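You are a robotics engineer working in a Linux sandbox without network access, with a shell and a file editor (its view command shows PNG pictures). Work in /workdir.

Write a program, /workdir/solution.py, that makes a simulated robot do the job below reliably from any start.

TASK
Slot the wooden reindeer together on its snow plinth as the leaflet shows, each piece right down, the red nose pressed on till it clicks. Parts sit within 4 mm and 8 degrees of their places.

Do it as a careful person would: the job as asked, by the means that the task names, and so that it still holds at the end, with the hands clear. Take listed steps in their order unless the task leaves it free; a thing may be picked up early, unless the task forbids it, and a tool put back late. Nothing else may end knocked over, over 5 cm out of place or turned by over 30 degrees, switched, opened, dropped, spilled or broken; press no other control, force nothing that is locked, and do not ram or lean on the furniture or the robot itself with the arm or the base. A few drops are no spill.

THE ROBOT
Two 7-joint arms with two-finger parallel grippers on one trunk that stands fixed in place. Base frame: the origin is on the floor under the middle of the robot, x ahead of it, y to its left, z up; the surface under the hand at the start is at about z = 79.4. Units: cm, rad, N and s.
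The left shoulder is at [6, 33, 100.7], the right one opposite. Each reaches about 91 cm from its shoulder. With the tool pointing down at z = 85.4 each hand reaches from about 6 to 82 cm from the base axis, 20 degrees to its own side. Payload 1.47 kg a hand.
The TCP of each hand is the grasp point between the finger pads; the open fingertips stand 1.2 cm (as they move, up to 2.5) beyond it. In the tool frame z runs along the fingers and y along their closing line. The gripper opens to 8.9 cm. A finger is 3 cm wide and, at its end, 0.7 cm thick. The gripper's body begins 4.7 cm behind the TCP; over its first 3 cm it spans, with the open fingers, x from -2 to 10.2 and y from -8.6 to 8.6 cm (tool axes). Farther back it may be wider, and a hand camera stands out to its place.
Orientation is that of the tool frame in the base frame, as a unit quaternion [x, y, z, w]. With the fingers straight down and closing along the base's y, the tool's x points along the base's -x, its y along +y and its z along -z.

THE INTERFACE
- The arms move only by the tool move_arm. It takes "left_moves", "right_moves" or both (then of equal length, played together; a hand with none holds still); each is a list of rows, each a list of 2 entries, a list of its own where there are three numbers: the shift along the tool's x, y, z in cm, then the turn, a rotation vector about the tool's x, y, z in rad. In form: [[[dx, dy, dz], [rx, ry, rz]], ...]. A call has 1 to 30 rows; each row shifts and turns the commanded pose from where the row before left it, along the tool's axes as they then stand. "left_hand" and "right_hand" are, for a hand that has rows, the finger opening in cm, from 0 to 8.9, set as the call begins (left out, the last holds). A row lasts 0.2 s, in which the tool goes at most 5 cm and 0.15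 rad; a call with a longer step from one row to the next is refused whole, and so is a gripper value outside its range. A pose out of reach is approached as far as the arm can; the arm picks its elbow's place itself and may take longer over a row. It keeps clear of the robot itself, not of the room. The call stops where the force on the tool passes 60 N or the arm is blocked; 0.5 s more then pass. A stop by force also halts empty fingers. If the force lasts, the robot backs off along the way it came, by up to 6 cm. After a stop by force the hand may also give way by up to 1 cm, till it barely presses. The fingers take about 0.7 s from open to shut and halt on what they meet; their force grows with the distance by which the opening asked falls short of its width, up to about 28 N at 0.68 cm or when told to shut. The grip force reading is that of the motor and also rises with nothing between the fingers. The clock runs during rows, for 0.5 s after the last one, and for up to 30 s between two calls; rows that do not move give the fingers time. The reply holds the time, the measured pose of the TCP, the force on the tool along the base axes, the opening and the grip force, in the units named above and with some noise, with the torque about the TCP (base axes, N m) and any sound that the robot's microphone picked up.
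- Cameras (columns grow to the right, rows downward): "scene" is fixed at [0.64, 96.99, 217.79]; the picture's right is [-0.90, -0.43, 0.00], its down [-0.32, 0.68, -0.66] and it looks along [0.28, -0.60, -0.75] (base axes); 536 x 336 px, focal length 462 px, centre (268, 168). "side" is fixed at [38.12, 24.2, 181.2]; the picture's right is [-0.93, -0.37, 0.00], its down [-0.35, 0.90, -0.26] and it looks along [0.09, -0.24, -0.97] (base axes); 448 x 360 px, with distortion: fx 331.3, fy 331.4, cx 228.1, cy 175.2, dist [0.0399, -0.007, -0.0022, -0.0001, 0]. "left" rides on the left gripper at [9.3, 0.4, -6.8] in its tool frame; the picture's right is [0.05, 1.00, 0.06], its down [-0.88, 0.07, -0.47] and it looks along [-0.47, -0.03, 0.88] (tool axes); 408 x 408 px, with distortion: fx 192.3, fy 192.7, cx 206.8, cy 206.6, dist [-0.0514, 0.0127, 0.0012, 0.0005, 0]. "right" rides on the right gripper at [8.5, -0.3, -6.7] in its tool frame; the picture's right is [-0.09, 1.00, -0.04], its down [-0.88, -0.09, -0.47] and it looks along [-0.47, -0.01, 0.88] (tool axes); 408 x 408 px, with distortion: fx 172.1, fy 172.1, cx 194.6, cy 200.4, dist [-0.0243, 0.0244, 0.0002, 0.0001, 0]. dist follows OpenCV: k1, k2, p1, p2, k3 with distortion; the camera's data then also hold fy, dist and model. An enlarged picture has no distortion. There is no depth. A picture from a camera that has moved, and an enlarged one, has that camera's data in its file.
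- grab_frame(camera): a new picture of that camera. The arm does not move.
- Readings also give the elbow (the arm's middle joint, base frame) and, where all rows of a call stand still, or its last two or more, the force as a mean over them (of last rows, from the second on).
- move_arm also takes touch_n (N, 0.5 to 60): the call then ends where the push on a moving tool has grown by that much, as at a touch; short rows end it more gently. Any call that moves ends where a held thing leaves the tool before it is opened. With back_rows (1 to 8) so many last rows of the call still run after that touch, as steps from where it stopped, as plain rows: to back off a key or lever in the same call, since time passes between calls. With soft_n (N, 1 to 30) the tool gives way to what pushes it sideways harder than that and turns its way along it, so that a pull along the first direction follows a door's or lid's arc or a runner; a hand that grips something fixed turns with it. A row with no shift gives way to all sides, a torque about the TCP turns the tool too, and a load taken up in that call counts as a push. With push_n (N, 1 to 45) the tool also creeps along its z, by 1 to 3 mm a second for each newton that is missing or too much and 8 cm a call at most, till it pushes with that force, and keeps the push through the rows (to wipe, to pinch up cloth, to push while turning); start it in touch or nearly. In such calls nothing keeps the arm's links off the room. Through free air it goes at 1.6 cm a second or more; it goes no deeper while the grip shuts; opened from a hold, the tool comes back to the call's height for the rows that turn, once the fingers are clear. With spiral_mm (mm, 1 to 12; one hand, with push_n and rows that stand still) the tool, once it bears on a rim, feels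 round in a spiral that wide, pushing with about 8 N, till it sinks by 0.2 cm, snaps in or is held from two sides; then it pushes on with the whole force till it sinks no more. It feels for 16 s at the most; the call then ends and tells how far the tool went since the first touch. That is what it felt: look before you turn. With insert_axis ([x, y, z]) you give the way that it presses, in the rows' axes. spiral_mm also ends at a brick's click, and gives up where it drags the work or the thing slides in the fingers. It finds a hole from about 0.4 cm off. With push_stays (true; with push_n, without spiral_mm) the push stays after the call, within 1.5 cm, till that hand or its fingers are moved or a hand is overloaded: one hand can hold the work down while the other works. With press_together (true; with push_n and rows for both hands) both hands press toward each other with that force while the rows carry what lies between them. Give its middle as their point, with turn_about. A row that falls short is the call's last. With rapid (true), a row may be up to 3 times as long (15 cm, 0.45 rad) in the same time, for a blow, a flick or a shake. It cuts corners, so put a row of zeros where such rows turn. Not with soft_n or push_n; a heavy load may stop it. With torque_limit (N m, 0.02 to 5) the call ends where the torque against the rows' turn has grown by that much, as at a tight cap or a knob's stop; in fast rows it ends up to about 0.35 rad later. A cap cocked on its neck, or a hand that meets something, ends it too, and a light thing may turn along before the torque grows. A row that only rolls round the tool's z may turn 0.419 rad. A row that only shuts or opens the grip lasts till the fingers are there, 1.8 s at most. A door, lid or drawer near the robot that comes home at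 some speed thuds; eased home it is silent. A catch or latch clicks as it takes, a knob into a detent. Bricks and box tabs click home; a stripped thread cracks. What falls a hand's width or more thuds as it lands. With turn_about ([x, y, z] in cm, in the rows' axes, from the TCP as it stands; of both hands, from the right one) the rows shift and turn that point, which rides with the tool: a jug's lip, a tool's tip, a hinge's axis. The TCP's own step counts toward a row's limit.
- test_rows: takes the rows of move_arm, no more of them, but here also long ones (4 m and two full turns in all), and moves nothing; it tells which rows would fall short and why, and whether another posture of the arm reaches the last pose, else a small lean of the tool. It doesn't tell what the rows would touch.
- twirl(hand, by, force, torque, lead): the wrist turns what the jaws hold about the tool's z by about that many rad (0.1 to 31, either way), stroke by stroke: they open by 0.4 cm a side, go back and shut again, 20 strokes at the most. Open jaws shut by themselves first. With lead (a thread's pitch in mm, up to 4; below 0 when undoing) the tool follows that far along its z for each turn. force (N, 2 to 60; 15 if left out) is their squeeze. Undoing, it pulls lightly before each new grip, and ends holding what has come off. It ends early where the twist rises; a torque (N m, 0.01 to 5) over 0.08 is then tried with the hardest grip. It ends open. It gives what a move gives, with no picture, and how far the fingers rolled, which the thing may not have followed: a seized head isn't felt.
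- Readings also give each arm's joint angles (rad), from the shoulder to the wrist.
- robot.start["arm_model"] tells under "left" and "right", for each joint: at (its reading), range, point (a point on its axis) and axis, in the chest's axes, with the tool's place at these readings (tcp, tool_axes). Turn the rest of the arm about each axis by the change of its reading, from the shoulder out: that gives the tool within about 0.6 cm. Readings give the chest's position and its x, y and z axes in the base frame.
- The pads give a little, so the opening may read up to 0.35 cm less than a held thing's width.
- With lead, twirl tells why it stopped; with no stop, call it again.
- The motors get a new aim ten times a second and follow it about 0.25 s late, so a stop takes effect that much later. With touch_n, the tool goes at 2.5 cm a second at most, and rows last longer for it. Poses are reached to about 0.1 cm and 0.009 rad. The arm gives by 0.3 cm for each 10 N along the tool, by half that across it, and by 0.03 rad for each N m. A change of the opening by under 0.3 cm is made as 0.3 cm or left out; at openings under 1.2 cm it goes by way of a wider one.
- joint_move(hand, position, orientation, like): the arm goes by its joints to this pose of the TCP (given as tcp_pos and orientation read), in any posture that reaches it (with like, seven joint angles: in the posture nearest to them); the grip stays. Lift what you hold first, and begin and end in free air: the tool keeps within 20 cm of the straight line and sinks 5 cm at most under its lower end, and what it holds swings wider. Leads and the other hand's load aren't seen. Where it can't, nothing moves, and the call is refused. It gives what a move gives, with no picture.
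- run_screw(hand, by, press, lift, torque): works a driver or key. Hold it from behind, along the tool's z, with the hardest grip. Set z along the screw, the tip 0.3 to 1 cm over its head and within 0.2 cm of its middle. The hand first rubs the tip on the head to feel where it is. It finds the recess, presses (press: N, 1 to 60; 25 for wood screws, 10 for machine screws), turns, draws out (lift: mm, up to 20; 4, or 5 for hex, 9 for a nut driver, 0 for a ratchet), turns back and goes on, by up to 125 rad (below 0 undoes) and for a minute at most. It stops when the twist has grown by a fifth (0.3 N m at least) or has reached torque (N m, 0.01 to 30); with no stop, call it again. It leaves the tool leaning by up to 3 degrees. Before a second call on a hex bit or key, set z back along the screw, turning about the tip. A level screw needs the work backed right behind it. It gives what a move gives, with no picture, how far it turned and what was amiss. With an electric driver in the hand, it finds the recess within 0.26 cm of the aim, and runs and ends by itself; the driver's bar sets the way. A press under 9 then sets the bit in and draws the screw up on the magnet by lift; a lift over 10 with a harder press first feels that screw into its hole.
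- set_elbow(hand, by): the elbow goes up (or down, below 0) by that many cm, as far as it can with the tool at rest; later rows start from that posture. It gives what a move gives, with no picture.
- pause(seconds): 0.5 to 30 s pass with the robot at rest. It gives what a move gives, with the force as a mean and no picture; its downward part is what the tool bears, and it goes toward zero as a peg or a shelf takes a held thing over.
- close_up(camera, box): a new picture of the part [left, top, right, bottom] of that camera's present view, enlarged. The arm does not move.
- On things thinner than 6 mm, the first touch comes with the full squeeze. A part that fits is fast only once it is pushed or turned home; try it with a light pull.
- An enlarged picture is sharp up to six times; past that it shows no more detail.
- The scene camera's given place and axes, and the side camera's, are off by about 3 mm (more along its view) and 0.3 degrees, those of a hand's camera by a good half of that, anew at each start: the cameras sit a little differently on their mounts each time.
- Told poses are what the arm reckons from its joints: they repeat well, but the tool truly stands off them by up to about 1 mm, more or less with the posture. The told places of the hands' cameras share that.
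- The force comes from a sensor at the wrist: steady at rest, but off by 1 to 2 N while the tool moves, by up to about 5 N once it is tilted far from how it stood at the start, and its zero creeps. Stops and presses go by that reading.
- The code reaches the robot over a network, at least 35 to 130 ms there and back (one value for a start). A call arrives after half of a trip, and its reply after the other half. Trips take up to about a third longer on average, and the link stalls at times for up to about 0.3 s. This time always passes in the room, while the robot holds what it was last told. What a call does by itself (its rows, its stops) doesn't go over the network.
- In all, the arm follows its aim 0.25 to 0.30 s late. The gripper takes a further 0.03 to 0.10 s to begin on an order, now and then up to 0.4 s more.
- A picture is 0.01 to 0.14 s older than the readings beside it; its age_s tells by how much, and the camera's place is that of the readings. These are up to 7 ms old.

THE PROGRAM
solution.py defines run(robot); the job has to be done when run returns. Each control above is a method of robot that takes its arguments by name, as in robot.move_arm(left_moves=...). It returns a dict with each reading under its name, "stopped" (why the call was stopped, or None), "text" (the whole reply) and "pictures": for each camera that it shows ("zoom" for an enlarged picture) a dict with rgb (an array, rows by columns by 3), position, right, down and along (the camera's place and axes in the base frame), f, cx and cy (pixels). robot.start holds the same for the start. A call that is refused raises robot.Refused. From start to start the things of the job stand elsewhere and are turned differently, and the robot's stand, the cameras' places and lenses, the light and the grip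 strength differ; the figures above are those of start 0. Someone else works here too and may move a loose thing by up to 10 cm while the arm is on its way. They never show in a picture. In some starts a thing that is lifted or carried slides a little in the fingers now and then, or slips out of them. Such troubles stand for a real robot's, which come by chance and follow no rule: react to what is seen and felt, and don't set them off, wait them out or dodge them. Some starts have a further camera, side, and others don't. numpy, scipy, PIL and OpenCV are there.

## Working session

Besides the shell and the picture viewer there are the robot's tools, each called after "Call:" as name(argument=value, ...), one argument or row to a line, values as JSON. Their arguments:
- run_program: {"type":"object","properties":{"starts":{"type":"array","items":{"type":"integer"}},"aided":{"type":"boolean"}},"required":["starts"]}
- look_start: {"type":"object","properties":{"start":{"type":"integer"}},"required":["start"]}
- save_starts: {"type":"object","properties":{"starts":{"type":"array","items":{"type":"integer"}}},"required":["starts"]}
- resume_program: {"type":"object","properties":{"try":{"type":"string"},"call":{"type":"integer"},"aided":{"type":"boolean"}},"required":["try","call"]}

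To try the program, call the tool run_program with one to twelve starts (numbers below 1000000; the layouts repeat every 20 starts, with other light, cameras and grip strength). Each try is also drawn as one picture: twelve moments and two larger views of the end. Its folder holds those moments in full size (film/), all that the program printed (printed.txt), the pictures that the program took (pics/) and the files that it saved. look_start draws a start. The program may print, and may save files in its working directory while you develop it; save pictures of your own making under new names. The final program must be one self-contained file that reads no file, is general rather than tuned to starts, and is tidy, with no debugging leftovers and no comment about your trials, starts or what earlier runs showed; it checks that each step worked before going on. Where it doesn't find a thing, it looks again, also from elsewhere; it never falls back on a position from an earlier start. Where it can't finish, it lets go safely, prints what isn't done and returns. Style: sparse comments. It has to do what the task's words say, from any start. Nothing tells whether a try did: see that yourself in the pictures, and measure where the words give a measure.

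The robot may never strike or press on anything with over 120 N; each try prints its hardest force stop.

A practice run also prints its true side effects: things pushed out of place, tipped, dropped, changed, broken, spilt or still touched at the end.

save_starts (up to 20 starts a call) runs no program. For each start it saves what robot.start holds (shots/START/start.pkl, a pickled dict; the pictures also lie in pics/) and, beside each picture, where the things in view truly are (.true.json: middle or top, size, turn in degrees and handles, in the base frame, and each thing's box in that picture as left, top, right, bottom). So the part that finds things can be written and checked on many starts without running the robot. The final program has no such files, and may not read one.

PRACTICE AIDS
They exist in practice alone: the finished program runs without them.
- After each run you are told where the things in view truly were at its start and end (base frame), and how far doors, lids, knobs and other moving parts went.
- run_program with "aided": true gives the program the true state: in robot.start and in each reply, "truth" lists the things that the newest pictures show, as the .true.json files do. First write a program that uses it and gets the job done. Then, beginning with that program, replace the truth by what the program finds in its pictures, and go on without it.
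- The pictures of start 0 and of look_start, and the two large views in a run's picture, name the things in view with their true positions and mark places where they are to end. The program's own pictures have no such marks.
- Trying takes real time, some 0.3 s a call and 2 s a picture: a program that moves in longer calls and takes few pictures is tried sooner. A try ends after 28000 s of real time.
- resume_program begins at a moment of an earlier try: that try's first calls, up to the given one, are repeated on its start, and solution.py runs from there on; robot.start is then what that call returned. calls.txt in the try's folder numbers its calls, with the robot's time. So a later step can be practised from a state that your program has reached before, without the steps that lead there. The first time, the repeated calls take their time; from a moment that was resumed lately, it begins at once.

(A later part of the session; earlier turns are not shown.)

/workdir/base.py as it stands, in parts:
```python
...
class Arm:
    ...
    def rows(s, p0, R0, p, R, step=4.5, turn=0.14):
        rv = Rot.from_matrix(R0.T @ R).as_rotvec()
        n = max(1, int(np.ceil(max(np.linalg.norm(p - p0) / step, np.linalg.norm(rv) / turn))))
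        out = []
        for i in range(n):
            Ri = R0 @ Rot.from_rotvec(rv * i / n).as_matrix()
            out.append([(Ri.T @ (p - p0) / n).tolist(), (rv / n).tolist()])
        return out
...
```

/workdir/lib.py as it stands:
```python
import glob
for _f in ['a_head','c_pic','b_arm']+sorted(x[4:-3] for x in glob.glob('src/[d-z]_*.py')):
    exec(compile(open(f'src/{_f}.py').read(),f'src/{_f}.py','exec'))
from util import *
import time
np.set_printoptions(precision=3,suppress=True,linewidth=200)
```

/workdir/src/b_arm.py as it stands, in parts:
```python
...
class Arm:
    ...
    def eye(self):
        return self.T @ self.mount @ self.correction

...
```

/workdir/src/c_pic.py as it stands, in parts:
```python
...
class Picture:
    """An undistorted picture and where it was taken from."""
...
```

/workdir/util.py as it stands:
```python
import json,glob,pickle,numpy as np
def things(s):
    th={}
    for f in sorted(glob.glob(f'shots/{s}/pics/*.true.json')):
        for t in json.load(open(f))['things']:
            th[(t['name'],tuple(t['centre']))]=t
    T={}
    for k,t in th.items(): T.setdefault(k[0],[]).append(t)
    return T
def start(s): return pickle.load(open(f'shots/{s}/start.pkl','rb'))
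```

Call:
run_program(
  starts=[1,3,5,6,9,12,14,17],
  aided=true,
)

```text
start 1: the program ran to its end; ended at 45 s after 40 calls; force stops 0; side effects: none; picture: runs/007_start1/film.png
truly, at the start (base frame, cm): pair of legs middle [68.8, 27.5, 78.1], turned 6.0 degrees; pair of legs middle [65.3, 14.4, 78.1], turned 20.0 degrees; reindeer rib middle [57.5, 29.1, 75.3], turned 68.0 degrees; reindeer rib middle [56.3, 16.7, 75.3], turned 76.0 degrees; red saddle middle [48.8, 24.6, 75.6], turned 76.0 degrees; white tail middle [37.8, -14.8, 75.2], turned 76.0 degrees; pair of ears middle [36.3, -27.3, 74.3], turned 82.0 degrees; pair of antlers middle [46.8, -24.3, 77.1], turned 77.0 degrees; reindeer body middle [54.7, -27.4, 78.1], turned -104.0 degrees; red nose middle [41.3, -4.1, 73.5], turned -19.0 degrees; reindeer leaflet middle [82.1, -14.4, 84.7], turned -121.0 degrees; snow plinth middle [55.6, -2.2, 73.5], turned -104.0 degrees; reindeer board middle [51.1, -2.1, 72.9], turned -104.0 degrees; brass candle cup middle [55.6, -53.4, 74.2], turned -157.0 degrees; beeswax candle middle [66.6, -59.5, 77.1], turned -157.0 degrees; brass candle cup middle [59.3, -61.8, 74.2], turned -91.0 degrees
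truly, at the end (base frame, cm): pair of legs middle [68.8, 27.5, 78.1], turned 6.0 degrees; pair of legs middle [65.3, 14.4, 78.1], turned 20.0 degrees; reindeer rib middle [57.5, 29.1, 75.3], turned 68.0 degrees; reindeer rib middle [56.3, 16.7, 75.3], turned 76.0 degrees; red saddle middle [48.8, 24.6, 75.6], turned 76.0 degrees; white tail middle [37.8, -14.8, 75.2], turned 76.0 degrees; pair of ears middle [36.3, -27.3, 74.3], turned 82.0 degrees; pair of antlers middle [46.8, -24.3, 77.1], turned 77.0 degrees; reindeer body middle [54.7, -27.4, 78.1], turned -104.0 degrees; red nose middle [41.3, -4.1, 73.5], turned -19.0 degrees; reindeer board middle [51.1, -2.1, 72.9], turned -104.0 degrees; snow plinth middle [55.6, -2.2, 73.5], turned -104.0 degrees; reindeer leaflet middle [82.1, -14.4, 84.7], turned -121.0 degrees; brass candle cup middle [55.6, -53.4, 74.2], turned -157.0 degrees
DBG view left 0.0 [55.81  1.05 90.36] [ 0.  0. -1.] [-0.16  0.69  0.97  1.57 -0.6   1.2  -2.21]
True [-0.2   0.46  0.76  1.74 -0.35  1.09 -1.14]
DBG view left 0.0 [ 61.76  21.08 101.74] [ 0.  0. -1.] [-0.54  0.51  1.01  1.46 -0.43  1.41 -2.66]
DBG view left 0.0 [44.98 14.37 97.  ] [ 0.11  0.08 -0.99] [-0.68 -0.39  1.07  2.23  0.26  1.05 -2.87]
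DBG view left 0.0 [49.75 38.04 96.19] [ 0.07 -0.19 -0.98] [-0.42 -0.12  0.21  2.2   0.27  1.04 -3.07]
DBG view left 0.2 [49.75 23.89 89.55] [ 0.05 -0.3  -0.95] [-0.26 -0.03  0.34  2.32  0.43  0.81 -2.96]
DBG view right 0.0 [55.62 -2.03 90.54] [ 0.  0. -1.] [-0.2   0.67  0.99  1.61 -0.59  1.19 -2.22]
True [-0.35  0.16  0.8   2.05 -0.14  0.98 -0.81]
DBG view right 0.0 [ 50.22 -22.35 100.41] [-0.18  0.02 -0.98] [-0.56  0.1   0.8   1.83 -0.01  1.42 -2.9 ]
DBG view right 0.0 [39.8  -9.11 96.79] [ 0.05 -0.14 -0.99] [-0.48 -0.33  1.07  2.19  0.15  1.15 -2.6 ]
DBG view right 0.0 [ 34.64 -29.18  97.2 ] [ 0.1   0.08 -0.99] [ 0.18 -0.75 -0.08  2.68  0.02  1.1  -3.06]
DBG view right 0.0 [ 42.71 -17.06  90.51] [ 0.29  0.37 -0.88] [ 1.   -0.47 -0.73  2.77 -0.07  0.33 -2.94]

start 3: the program ran to its end; ended at 44 s after 41 calls; force stops 0; side effects: none; picture: runs/007_start3/film.png
truly, at the start (base frame, cm): pair of legs middle [64.3, 23.5, 78.8], turned 93.0 degrees; pair of legs middle [64.6, 15.8, 78.8], turned 157.0 degrees; reindeer rib middle [55.6, 26.7, 76.1], turned 95.0 degrees; reindeer rib middle [54.2, 17.4, 76.1], turned 89.0 degrees; red saddle middle [47.9, 21.8, 76.4], turned 83.0 degrees; white tail middle [42.0, -17.5, 76.0], turned 83.0 degrees; pair of ears middle [41.9, -29.8, 75.1], turned 77.0 degrees; pair of antlers middle [49.9, -26.1, 77.9], turned 83.0 degrees; reindeer body middle [59.7, -27.7, 78.8], turned -97.0 degrees; red nose middle [36.8, -12.6, 73.5], turned 140.0 degrees; reindeer board middle [53.2, -3.7, 73.7], turned -97.0 degrees; snow plinth middle [57.6, -3.3, 74.3], turned -97.0 degrees; reindeer leaflet middle [83.2, -9.9, 85.3], turned -103.0 degrees
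truly, at the end (base frame, cm): pair of legs middle [64.3, 23.5, 78.8], turned 93.0 degrees; pair of legs middle [64.6, 15.8, 78.8], turned 157.0 degrees; reindeer rib middle [55.6, 26.7, 76.1], turned 95.0 degrees; reindeer rib middle [54.2, 17.4, 76.1], turned 89.0 degrees; red saddle middle [47.9, 21.8, 76.4], turned 83.0 degrees; white tail middle [42.0, -17.5, 76.0], turned 83.0 degrees; pair of ears middle [41.9, -29.8, 75.1], turned 77.0 degrees; pair of antlers middle [49.9, -26.1, 77.9], turned 83.0 degrees; reindeer body middle [59.7, -27.7, 78.8], turned -97.0 degrees; red nose middle [36.8, -12.6, 73.5], turned 140.0 degrees; reindeer board middle [53.2, -3.7, 73.7], turned -97.0 degrees; snow plinth middle [57.6, -3.3, 74.3], turned -97.0 degrees; reindeer leaflet middle [83.2, -9.9, 85.3], turned -103.0 degrees; beeswax candle middle [73.9, -52.8, 77.6], turned -125.0 degrees
DBG view left 0.0 [58.47 -0.83 90.99] [ 0.  0. -1.] [-0.03  0.78  0.9   1.38 -0.61  1.28 -2.24]
True [-0.13  0.47  0.69  1.67 -0.33  1.12 -1.04]
DBG view left 0.0 [ 62.07  19.56 102.27] [ 0.  0. -1.] [-0.46  0.5   0.95  1.42 -0.41  1.42 -2.66]
DBG view left 0.0 [46.92 12.15 98.68] [ 0.2   0.2  -0.96] [-0.55 -0.2   1.08  2.12 -0.11  1.05 -2.49]
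DBG view left 0.0 [48.59 35.26 96.9 ] [ 0.08 -0.17 -0.98] [-0.62 -0.21  0.45  2.25  0.32  1.04 -3.04]
DBG view left 0.0 [51.11 14.14 91.24] [ 0.14 -0.44 -0.88] [ 1.86 -0.7  -1.53  2.33 -0.51  0.61 -3.04]
DBG view right 0.0 [58.38 -3.5  91.38] [ 0.  0. -1.] [-0.17  0.69  0.95  1.51 -0.59  1.24 -2.29]
True [-0.32  0.27  0.73  1.91 -0.21  1.03 -0.94]
DBG view right 0.0 [ 56.   -24.02 101.85] [-0.09  0.01 -1.  ] [-0.66  0.29  0.96  1.64 -0.2   1.42 -2.81]
DBG view right 0.0 [ 43.91 -13.28  98.41] [ 0.12 -0.24 -0.96] [-0.6  -0.31  1.12  2.15 -0.    1.15 -2.56]
DBG view right 0.0 [ 40.29 -36.37  97.47] [ 0.1   0.15 -0.98] [-0.35 -0.49  0.13  2.5   0.27  1.08 -3.06]
DBG view right 0.0 [ 47.43 -19.31  91.45] [ 0.24  0.42 -0.88] [ 1.29 -0.47 -1.1   2.59 -0.09  0.44 -3.06]

start 5: the program ran to its end; ended at 42 s after 40 calls; force stops 0; side effects: none; picture: runs/007_start5/film.png
truly, at the start (base frame, cm): pair of legs middle [54.5, 25.0, 88.5], turned -98.0 degrees; pair of legs middle [52.8, 12.6, 88.5], turned 132.0 degrees; reindeer rib middle [43.8, 26.8, 85.5], turned 81.0 degrees; reindeer rib middle [41.7, 15.9, 85.5], turned 81.0 degrees; red saddle middle [35.6, 22.0, 85.8], turned 81.0 degrees; white tail middle [28.7, -17.8, 85.4], turned 81.0 degrees; pair of ears middle [26.7, -31.1, 84.4], turned 81.0 degrees; pair of antlers middle [38.6, -25.3, 87.4], turned 98.0 degrees; reindeer body middle [46.5, -28.6, 88.4], turned -99.0 degrees; red nose middle [25.3, -12.8, 83.5], turned -179.0 degrees; snow plinth middle [44.9, -3.7, 83.5], turned -99.0 degrees; reindeer board middle [40.4, -4.0, 82.8], turned -99.0 degrees; reindeer leaflet middle [69.4, -4.4, 95.3], turned -90.0 degrees
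truly, at the end (base frame, cm): pair of legs middle [54.5, 25.0, 88.5], turned -98.0 degrees; pair of legs middle [52.8, 12.6, 88.5], turned 132.0 degrees; reindeer rib middle [43.8, 26.8, 85.5], turned 81.0 degrees; reindeer rib middle [41.7, 15.9, 85.5], turned 81.0 degrees; red saddle middle [35.6, 22.0, 85.8], turned 81.0 degrees; white tail middle [28.7, -17.8, 85.4], turned 81.0 degrees; pair of ears middle [26.7, -31.1, 84.4], turned 81.0 degrees; pair of antlers middle [38.6, -25.3, 87.4], turned 98.0 degrees; reindeer body middle [46.5, -28.6, 88.4], turned -99.0 degrees; red nose middle [25.3, -12.8, 83.5], turned -179.0 degrees; reindeer board middle [40.4, -4.0, 82.8], turned -99.0 degrees; snow plinth middle [44.9, -3.7, 83.5], turned -99.0 degrees; reindeer leaflet middle [69.4, -4.4, 95.3], turned -90.0 degrees
DBG view left 0.0 [ 45.12  -0.63 101.14] [ 0.  0. -1.] [-0.41  0.36  1.3   1.75 -0.37  1.31 -2.17]
True [-0.69 -0.16  1.19  1.94  0.16  1.27 -1.27]
DBG view left 0.0 [ 48.53  20.08 111.94] [-0.08  0.01 -1.  ] [-0.57 -0.05  0.83  1.62  0.05  1.62 -2.88]
DBG view left 0.0 [ 32.97  11.75 107.82] [ 0.1   0.1  -0.99] [-0.3  -0.73  0.74  2.17  0.34  1.49 -2.82]
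DBG view left 0.0 [ 35.47  35.97 107.05] [ 0.08 -0.17 -0.98] [-0.15 -0.68 -0.07  2.35  0.15  1.42 -2.93]
DBG view left 0.0 [ 38.08  14.88 101.1 ] [ 0.13 -0.45 -0.88] [ 1.13 -0.81 -0.7   2.59 -0.19  0.86 -3.06]
DBG view right 0.0 [ 44.82  -4.61 101.01] [ 0.  0. -1.] [-0.82  0.29  1.59  1.89 -0.3   1.27 -2.28]
True [-1.66  0.46  2.31  2.17 -0.35  1.31 -0.63]
DBG view right 0.0 [ 41.36 -25.28 110.95] [-0.18  0.02 -0.98] [-1.32  0.84  2.13  1.8  -0.55  1.92 -2.29]
DBG view right 0.0 [ 29.66 -13.19 107.43] [ 0.06 -0.12 -0.99] [-1.36  0.76  2.5   2.2  -0.52  1.68 -1.83]
DBG view right 0.0 [ 27.08 -32.82 108.58] [ 0.18  0.2  -0.96] [-1.69  1.61  2.69  2.44 -0.65  1.97 -2.16]
DBG view right 0.0 [ 33.7  -20.43 100.6 ] [ 0.25  0.41 -0.88] [-1.56  1.73  2.33  2.71 -1.02  1.51 -2.07]

start 6: the program ran to its end; ended at 47 s after 43 calls; force stops 0; side effects: none; picture: runs/007_start6/film.png
truly, at the start (base frame, cm): pair of legs middle [71.6, 18.0, 71.6], turned -17.0 degrees; pair of legs middle [66.9, 10.4, 71.6], turned 175.0 degrees; reindeer rib middle [65.3, 23.7, 68.8], turned 55.0 degrees; reindeer rib middle [59.0, 14.8, 68.8], turned 55.0 degrees; red saddle middle [55.1, 24.2, 69.1], turned 55.0 degrees; white tail middle [30.3, -7.0, 68.7], turned 62.0 degrees; pair of ears middle [26.7, -17.1, 67.7], turned 66.0 degrees; pair of antlers middle [35.2, -17.6, 70.6], turned 55.0 degrees; reindeer body middle [44.4, -24.0, 71.5], turned -124.0 degrees; red nose middle [31.2, -1.4, 66.9], turned 3.0 degrees; reindeer leaflet middle [65.4, -20.4, 77.6], turned -124.0 degrees; snow plinth middle [52.0, -1.5, 66.9], turned -125.0 degrees; reindeer board middle [48.1, 0.1, 66.3], turned -125.0 degrees; beeswax candle middle [44.0, -50.5, 70.2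], turned -172.0 degrees
truly, at the end (base frame, cm): pair of legs middle [71.6, 18.0, 71.6], turned -17.0 degrees; pair of legs middle [66.9, 10.4, 71.6], turned 175.0 degrees; reindeer rib middle [65.3, 23.7, 68.8], turned 55.0 degrees; reindeer rib middle [59.0, 14.8, 68.8], turned 55.0 degrees; red saddle middle [55.1, 24.2, 69.1], turned 55.0 degrees; white tail middle [30.3, -7.0, 68.7], turned 62.0 degrees; pair of ears middle [26.7, -17.1, 67.7], turned 66.0 degrees; pair of antlers middle [35.2, -17.6, 70.6], turned 55.0 degrees; reindeer body middle [44.4, -24.0, 71.5], turned -124.0 degrees; red nose middle [31.2, -1.4, 66.9], turned 3.0 degrees; reindeer board middle [48.1, 0.1, 66.3], turned -125.0 degrees; snow plinth middle [52.0, -1.5, 66.9], turned -125.0 degrees; reindeer leaflet middle [65.4, -20.4, 77.6], turned -124.0 degrees; brass candle cup middle [37.1, -49.7, 67.7], turned -179.0 degrees
DBG view left 0.0 [54.82  4.48 82.42] [ 0.  0. -1.] [-0.22  0.7   0.9   1.78 -0.65  0.98 -2.2 ]
True [-0.17  0.59  0.72  1.8  -0.48  0.93 -1.43]
DBG view left 0.0 [64.82 22.75 91.53] [-0.18 -0.18 -0.97] [-0.45  0.77  0.84  1.32 -0.33  1.4  -2.32]
DBG view left 0.0 [50.4  19.75 90.23] [ 0.25 -0.01 -0.97] [-0.89 -0.22  1.2   2.41  0.25  0.58 -3.02]
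DBG view left 0.0 [56.99 37.43 84.59] [ 0.19 -0.79 -0.58] [-1.16  0.65  0.83  1.99  0.59  0.96 -2.59]
DBG view left 0.0 [55.6 16.8 83.2] [-0.24 -0.68 -0.69] [-1.01  1.92  1.77  1.78 -1.14  1.5  -3.06]
DBG view right 0.0 [53.66  1.58 82.51] [ 0.  0. -1.] [-0.06  0.76  0.86  1.67 -0.66  1.03 -2.11]
True [-0.13  0.12  0.67  2.35 -0.11  0.7  -0.33]
DBG view right 0.0 [ 39.94 -18.55  91.25] [-0.21  0.15 -0.97] [-0.17 -0.16  0.45  2.35  0.3   1.13 -2.55]
DBG view right 0.0 [35.83 -3.74 88.7 ] [-0.   -0.14 -0.99] [-0.07  0.    0.88  2.26 -0.11  0.98 -1.72]
DBG view right 0.0 [ 24.55 -15.82  87.98] [ 0.  0. -1.] [ 0.29 -0.76  0.49  2.88  0.39  1.   -2.7 ]
DBG view right 0.0 [36.55 -8.13 83.45] [ 0.4   0.17 -0.9 ] [-0.11 -0.23  0.91  2.85  0.14  0.02 -2.51]

start 9: the program ran to its end; ended at 42 s after 44 calls; force stops 0; side effects: none; picture: runs/007_start9/film.png
truly, at the start (base frame, cm): pair of legs middle [61.2, 32.5, 85.7], turned 105.0 degrees; pair of legs middle [65.3, 23.5, 85.7], turned -15.0 degrees; reindeer rib middle [51.3, 30.8, 82.7], turned 95.0 degrees; reindeer rib middle [56.4, 19.3, 82.7], turned 104.0 degrees; red saddle middle [46.7, 22.7, 83.0], turned 103.0 degrees; white tail middle [54.6, -20.4, 82.6], turned 104.0 degrees; pair of ears middle [59.4, -33.3, 81.6], turned 110.0 degrees; pair of antlers middle [66.4, -26.3, 84.6], turned 102.0 degrees; reindeer body middle [77.3, -24.0, 85.7], turned -76.0 degrees; red nose middle [53.3, -14.5, 80.7], turned -75.0 degrees; reindeer board middle [60.9, -1.4, 80.0], turned -76.0 degrees; snow plinth middle [65.3, 0.7, 80.7], turned -76.0 degrees
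truly, at the end (base frame, cm): pair of legs middle [61.2, 32.5, 85.7], turned 105.0 degrees; pair of legs middle [65.3, 23.5, 85.7], turned -15.0 degrees; reindeer rib middle [51.3, 30.8, 82.7], turned 95.0 degrees; reindeer rib middle [56.4, 19.3, 82.7], turned 104.0 degrees; red saddle middle [46.7, 22.7, 83.0], turned 103.0 degrees; white tail middle [54.6, -20.4, 82.6], turned 104.0 degrees; pair of ears middle [59.4, -33.3, 81.6], turned 110.0 degrees; pair of antlers middle [66.4, -26.3, 84.6], turned 102.0 degrees; reindeer body middle [77.3, -24.0, 85.7], turned -76.0 degrees; red nose middle [53.3, -14.5, 80.7], turned -75.0 degrees; snow plinth middle [65.3, 0.7, 80.7], turned -76.0 degrees; reindeer board middle [60.9, -1.4, 80.0], turned -76.0 degrees; reindeer leaflet middle [94.8, -4.7, 93.2], turned -73.0 degrees
DBG view left 0.0 [ 63.26   4.46 100.33] [ 0.  0. -1.] [-0.04  0.81  0.96  1.03 -0.63  1.57 -1.9 ]
True [-0.22  0.52  0.83  1.38 -0.39  1.41 -0.72]
DBG view left 0.0 [ 59.93  22.71 112.7 ] [ 0.  0. -1.] [-0.58  0.52  1.18  1.18 -0.48  1.72 -2.67]
DBG view left 0.0 [ 47.35   9.73 108.03] [ 0.09  0.33 -0.94] [-0.45  0.23  1.28  1.61 -0.52  1.66 -2.18]
DBG view left 0.0 [ 41.62  30.32 107.47] [ 0.11 -0.05 -0.99] [ 0.21 -0.51 -0.13  2.23 -0.02  1.3  -3.06]
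DBG view left 0.0 [50.29 19.66 98.45] [ 0.29 -0.46 -0.84] [ 0.52 -0.29 -0.34  2.43  0.55  0.64 -3.06]
DBG view right 0.0 [ 64.71  -7.29 100.59] [ 0.  0. -1.] [-0.07  0.81  0.95  1.01 -0.64  1.59 -1.95]
True [-0.04  0.79  0.8   0.93 -0.53  1.59 -1.25]
DBG view right 0.0 [ 64.96 -30.84 110.25] [ 0.03  0.38 -0.92] [-0.75  0.6   1.02  1.16 -0.12  1.54 -1.51]
DBG view right 0.0 [ 53.51 -17.33 107.61] [ 0.1  -0.05 -0.99] [-1.07  0.27  1.6   1.72 -0.37  1.39 -2.54]
DBG view right 0.0 [ 59.04 -39.36 107.37] [ 0.04  0.16 -0.99] [-1.25  0.61  1.49  1.5  -0.46  1.51 -3.  ]
DBG view right 0.2 [ 57.53 -23.71 100.21] [ 0.06  0.25 -0.97] [-1.2   0.6   1.56  1.85 -0.42  1.16 -2.77]

start 12: the program ran to its end; ended at 41 s after 40 calls; force stops 0; side effects: none; picture: runs/007_start12/film.png
truly, at the start (base frame, cm): pair of legs middle [58.2, 13.1, 86.5], turned -167.0 degrees; pair of legs middle [57.2, 3.6, 86.5], turned 21.0 degrees; reindeer rib middle [49.4, 16.1, 83.5], turned 81.0 degrees; reindeer rib middle [45.0, 4.8, 83.5], turned 75.0 degrees; red saddle middle [37.0, 11.4, 83.8], turned 71.0 degrees; white tail middle [29.0, -30.3, 83.4], turned 86.0 degrees; pair of ears middle [31.0, -42.9, 82.4], turned 76.0 degrees; pair of antlers middle [37.2, -38.8, 85.4], turned 91.0 degrees; reindeer body middle [50.0, -41.6, 86.4], turned -99.0 degrees; red nose middle [26.3, -33.7, 81.5], turned -22.0 degrees; reindeer board middle [43.9, -15.7, 80.9], turned -99.0 degrees; snow plinth middle [48.5, -15.5, 81.5], turned -99.0 degrees; reindeer leaflet middle [79.3, -11.1, 93.7], turned -93.0 degrees
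truly, at the end (base frame, cm): pair of legs middle [58.2, 13.1, 86.5], turned -167.0 degrees; pair of legs middle [57.2, 3.6, 86.5], turned 21.0 degrees; reindeer rib middle [49.4, 16.1, 83.5], turned 81.0 degrees; reindeer rib middle [45.0, 4.8, 83.5], turned 75.0 degrees; red saddle middle [37.0, 11.4, 83.8], turned 71.0 degrees; white tail middle [29.0, -30.3, 83.4], turned 86.0 degrees; pair of ears middle [31.0, -42.9, 82.4], turned 76.0 degrees; pair of antlers middle [37.2, -38.8, 85.4], turned 91.0 degrees; reindeer body middle [50.0, -41.6, 86.4], turned -99.0 degrees; red nose middle [26.3, -33.7, 81.5], turned -22.0 degrees; reindeer board middle [43.9, -15.7, 80.9], turned -99.0 degrees; snow plinth middle [48.5, -15.5, 81.5], turned -99.0 degrees; reindeer leaflet middle [79.3, -11.1, 93.7], turned -93.0 degrees
DBG view left 0.0 [ 48.4  -11.87 100.5 ] [ 0.  0. -1.] [ 0.2   0.72  1.01  1.21 -0.6   1.5  -2.02]
True [ 0.    0.38  0.89  1.55 -0.31  1.35 -0.8 ]
DBG view left 0.0 [ 51.66  10.19 111.42] [-0.15  0.02 -0.99] [-0.3   0.47  1.08  1.21 -0.32  1.82 -2.44]
DBG view left 0.0 [ 35.53   1.31 107.61] [ 0.1   0.09 -0.99] [-0.45 -0.45  1.1   1.9   0.26  1.42 -2.53]
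DBG view left 0.0 [ 39.04  23.31 107.28] [ 0.07 -0.13 -0.99] [ 0.05 -0.55  0.13  2.26  0.18  1.34 -3.06]
DBG view left 0.0 [42.23  7.03 98.98] [ 0.1  -0.52 -0.85] [ 1.1  -0.39 -0.59  2.46  0.34  0.67 -3.06]
DBG view right 0.0 [ 47.8  -16.32 100.35] [ 0.  0. -1.] [-1.19  0.58  1.84  2.   -0.56  1.35 -2.31]
True [-1.89  0.53  2.23  2.19 -0.42  1.33 -0.9 ]
DBG view right 0.0 [ 43.79 -42.15 111.68] [-0.08  0.07 -0.99] [-1.72  0.86  2.13  1.77 -0.64  1.88 -2.24]
DBG view right 0.0 [ 31.62 -25.24 107.07] [ 0.06 -0.13 -0.99] [-1.72  0.96  2.58  2.32 -0.58  1.77 -2.1 ]
DBG view right 0.0 [ 26.41 -51.78 106.1 ] [ 0.25  0.38 -0.89] [-2.32  1.69  2.37  2.25 -0.69  1.93 -2.04]
DBG view right 0.0 [ 35.7  -33.35  99.8 ] [ 0.25  0.41 -0.88] [-1.95  1.76  2.25  2.62 -0.92  1.58 -2.52]

start 14: the program ran to its end; ended at 41 s after 40 calls; force stops 0; side effects: none; picture: runs/007_start14/film.png
truly, at the start (base frame, cm): pair of legs middle [72.4, 28.9, 87.2], turned 15.0 degrees; pair of legs middle [70.5, 17.1, 87.2], turned -171.0 degrees; reindeer rib middle [62.7, 31.5, 84.2], turned 83.0 degrees; reindeer rib middle [61.3, 19.4, 84.2], turned 83.0 degrees; red saddle middle [52.4, 26.6, 84.5], turned 83.0 degrees; white tail middle [46.4, -15.9, 84.1], turned 83.0 degrees; pair of ears middle [47.7, -29.6, 83.1], turned 77.0 degrees; pair of antlers middle [55.1, -25.1, 86.1], turned 83.0 degrees; reindeer body middle [65.7, -26.7, 87.1], turned -97.0 degrees; red nose middle [41.4, -10.9, 81.4], turned 165.0 degrees; reindeer board middle [58.5, -0.9, 81.6], turned -97.0 degrees; snow plinth middle [63.2, -0.4, 82.3], turned -97.0 degrees
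truly, at the end (base frame, cm): pair of legs middle [72.4, 28.9, 87.2], turned 15.0 degrees; pair of legs middle [70.5, 17.1, 87.2], turned -171.0 degrees; reindeer rib middle [62.7, 31.5, 84.2], turned 83.0 degrees; reindeer rib middle [61.3, 19.4, 84.2], turned 83.0 degrees; red saddle middle [52.4, 26.6, 84.5], turned 83.0 degrees; white tail middle [46.4, -15.9, 84.1], turned 83.0 degrees; pair of ears middle [47.7, -29.6, 83.1], turned 77.0 degrees; pair of antlers middle [55.1, -25.1, 86.1], turned 83.0 degrees; reindeer body middle [65.7, -26.7, 87.1], turned -97.0 degrees; red nose middle [41.4, -10.9, 81.4], turned 165.0 degrees; reindeer board middle [58.5, -0.9, 81.6], turned -97.0 degrees; snow plinth middle [63.2, -0.4, 82.3], turned -97.0 degrees; reindeer leaflet middle [92.4, -1.2, 94.3], turned -113.0 degrees
DBG view left 0.0 [ 62.37   2.6  101.32] [ 0.  0. -1.] [ 0.01  0.83  1.    0.97 -0.68  1.62 -2.36]
True [-0.2   0.58  0.85  1.27 -0.42  1.48 -1.06]
DBG view left 0.0 [ 61.72  31.43 113.27] [ 0.  0. -1.] [-0.56  0.46  0.9   1.11 -0.36  1.72 -1.92]
DBG view left 0.0 [ 49.57  15.82 109.25] [ 0.19  0.21 -0.96] [-0.69 -0.24  1.07  1.84 -0.07  1.32 -2.67]
DBG view left 0.0 [ 50.59  40.09 107.55] [ 0.09 -0.17 -0.98] [-0.78 -0.15  0.48  1.89  0.26  1.36 -3.06]
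DBG view left 0.0 [ 55.11  20.86 100.26] [ 0.13 -0.5  -0.86] [ 1.67 -0.6  -1.42  2.1  -0.15  0.88 -3.04]
DBG view right 0.0 [ 61.14  -5.62 101.8 ] [ 0.  0. -1.] [-0.13  0.72  1.    1.17 -0.58  1.54 -1.88]
True [-0.28  0.47  0.89  1.42 -0.37  1.42 -0.87]
DBG view right 0.0 [ 58.48 -25.88 111.54] [-0.22  0.19 -0.96] [-0.55  0.64  1.07  0.99 -0.29  1.92 -2.28]
DBG view right 0.0 [ 46.94 -11.05 108.48] [ 0.07 -0.12 -0.99] [-1.19  0.18  1.87  1.75 -0.31  1.48 -2.39]
DBG view right 0.0 [ 45.25 -31.87 109.54] [ 0.16  0.22 -0.96] [-1.76  1.02  2.25  2.1  -0.67  1.5  -2.58]
DBG view right 0.0 [ 51.49 -18.76 101.05] [ 0.23  0.43 -0.87] [-1.45  1.01  1.92  2.23 -0.78  0.98 -2.49]

start 17: the program ran to its end; ended at 39 s after 40 calls; force stops 0; side effects: none; picture: runs/007_start17/film.png
truly, at the start (base frame, cm): pair of legs middle [80.0, 32.5, 85.4], turned 12.0 degrees; pair of legs middle [78.0, 22.5, 85.4], turned 163.0 degrees; reindeer rib middle [70.3, 35.4, 82.3], turned 76.0 degrees; reindeer rib middle [67.3, 23.3, 82.3], turned 76.0 degrees; red saddle middle [59.3, 31.7, 82.6], turned 76.0 degrees; white tail middle [48.1, -10.3, 82.2], turned 76.0 degrees; pair of ears middle [43.2, -23.3, 81.1], turned 86.0 degrees; pair of antlers middle [55.7, -20.7, 84.3], turned 76.0 degrees; reindeer body middle [68.5, -22.9, 85.3], turned -105.0 degrees; red nose middle [50.6, -2.9, 80.2], turned -159.0 degrees; reindeer board middle [62.0, 3.3, 79.6], turned -104.0 degrees; snow plinth middle [66.8, 3.3, 80.2], turned -104.0 degrees
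truly, at the end (base frame, cm): pair of legs middle [80.0, 32.5, 85.4], turned 12.0 degrees; pair of legs middle [78.0, 22.5, 85.4], turned 163.0 degrees; reindeer rib middle [70.3, 35.4, 82.3], turned 76.0 degrees; reindeer rib middle [67.3, 23.3, 82.3], turned 76.0 degrees; red saddle middle [59.3, 31.7, 82.6], turned 76.0 degrees; white tail middle [48.1, -10.3, 82.2], turned 76.0 degrees; pair of ears middle [43.2, -23.3, 81.1], turned 86.0 degrees; pair of antlers middle [55.7, -20.7, 84.3], turned 76.0 degrees; reindeer body middle [68.5, -22.9, 85.3], turned -105.0 degrees; red nose middle [50.6, -2.9, 80.2], turned -159.0 degrees; reindeer board middle [62.0, 3.3, 79.6], turned -104.0 degrees; snow plinth middle [66.8, 3.3, 80.2], turned -104.0 degrees; reindeer leaflet middle [90.3, -7.1, 92.6], turned -98.0 degrees; brass candle cup middle [61.5, -50.5, 80.9], turned -84.0 degrees
DBG view left 0.0 [65.98 12.4  98.6 ] [ 0.  0. -1.] [-0.21  0.79  0.97  1.13 -0.63  1.5  -2.02]
True [-0.17  0.74  0.81  1.07 -0.51  1.51 -1.28]
DBG view left 0.0 [ 65.37  37.54 110.05] [ 0.03 -0.11 -0.99] [-0.64  0.58  0.87  1.04 -0.32  1.64 -1.55]
DBG view left 0.0 [ 55.34  22.64 105.86] [ 0.11  0.08 -0.99] [-1.16  0.09  1.46  1.79 -0.21  1.27 -2.76]
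DBG view left 0.0 [ 58.66  48.6  103.56] [ 0.18 -0.46 -0.87] [-1.37  0.46  1.09  1.6   0.12  1.29 -2.66]
DBG view left 0.2 [58.3  31.46 96.97] [ 0.08 -0.29 -0.95] [-1.18  0.32  1.2   1.92 -0.    1.03 -2.75]
DBG view right 0.0 [62.11 -3.31 98.79] [ 0.  0. -1.] [-2.1  -0.81  2.12  1.12  0.67  1.53 -1.97]
True [-2.04 -0.82  1.96  1.2   0.75  1.56 -1.27]
DBG view right 0.0 [ 59.57 -21.49 109.65] [-0.15  0.13 -0.98] [-2.43 -0.58  2.16  1.07  0.59  1.87 -2.74]
DBG view right 0.0 [ 48.57  -2.62 104.97] [ 0.  0. -1.] [-1.7  -0.24  2.2   1.62  0.2   1.39 -2.66]
DBG view right 0.0 [ 43.41 -25.92 105.88] [ 0.1   0.08 -0.99] [-1.91  0.7   2.35  2.2  -0.47  1.35 -2.56]
DBG view right 0.0 [ 52.13 -12.8   98.26] [ 0.29  0.37 -0.88] [-1.49  0.49  1.9   2.31 -0.38  0.59 -2.66]
```

```bash
cd /workdir; ls -l --time-style=full-iso runs/007*/log.pkl | cut -c30-; cat >> lib.py <<'E'
class FakeArm:
    def __init__(s,side): s.side=side; s.correction=np.eye(4); s.out=1 if side=='left' else -1
def load(run):
    d=pickle.load(open(glob.glob(f'runs/{run}/log.pkl')[0],'rb'))
    arms={s:FakeArm(s) for s in('left','right')};P=[]
    for z in d['log']:
        T=z['told']
        p=Picture(dict(rgb=cv2.imdecode(z['jpg'],1),position=T[:3,3],right=T[:3,0],down=T[:3,1],along=T[:3,2],f=z['f'],cx=z['centre'][0]+.5,cy=z['centre'][1]+.5))
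        p.arm=arms.get(z['side']);p.hands=z['hands'];p.tag=z['tag'];p.z=z;P.append(p)
    d['arms']=arms
    return d,P
def save(name,ims,cols=None,scale=1):
    cols=cols or len(ims);rows=[]
    for k in range(0,len(ims),cols):
        r=ims[k:k+cols];H=max(i.shape[0] for i in r)
        rows.append(np.hstack([np.pad(i,((0,H-i.shape[0]),(0,3),(0,0))) for i in r]))
    W=max(r.shape[1] for r in rows)
    im=np.vstack([np.pad(r,((0,3),(0,W-r.shape[1]),(0,0))) for r in rows])[...,::-1]
    if scale!=1: im=cv2.resize(im,None,fx=scale,fy=scale,interpolation=cv2.INTER_AREA)
    cv2.imwrite(name,im)
E
python3 - <<'E'
from lib import *
ims=[]
for s in (1,3,5,6,9,12,14,17):
    d,P=load(f'007_start{s}')
    ims+=[P[i].rgb[::-1,::-1] for i in ((3,8,10) if s in(1,5,9,14) else (2,9,5))]
save('v/a.png',ims,6,0.68)
E
```

```text
953 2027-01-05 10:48:22.470717689 +0000 runs/007_start1/log.pkl
671 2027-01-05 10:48:40.357031323 +0000 runs/007_start12/log.pkl
330 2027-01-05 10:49:00.264771496 +0000 runs/007_start14/log.pkl
006 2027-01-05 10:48:20.804770054 +0000 runs/007_start17/log.pkl
751 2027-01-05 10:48:49.178486697 +0000 runs/007_start3/log.pkl
992 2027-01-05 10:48:42.040770830 +0000 runs/007_start5/log.pkl
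562 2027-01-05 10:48:35.609144326 +0000 runs/007_start6/log.pkl
403 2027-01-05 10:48:23.390550994 +0000 runs/007_start9/log.pkl
```

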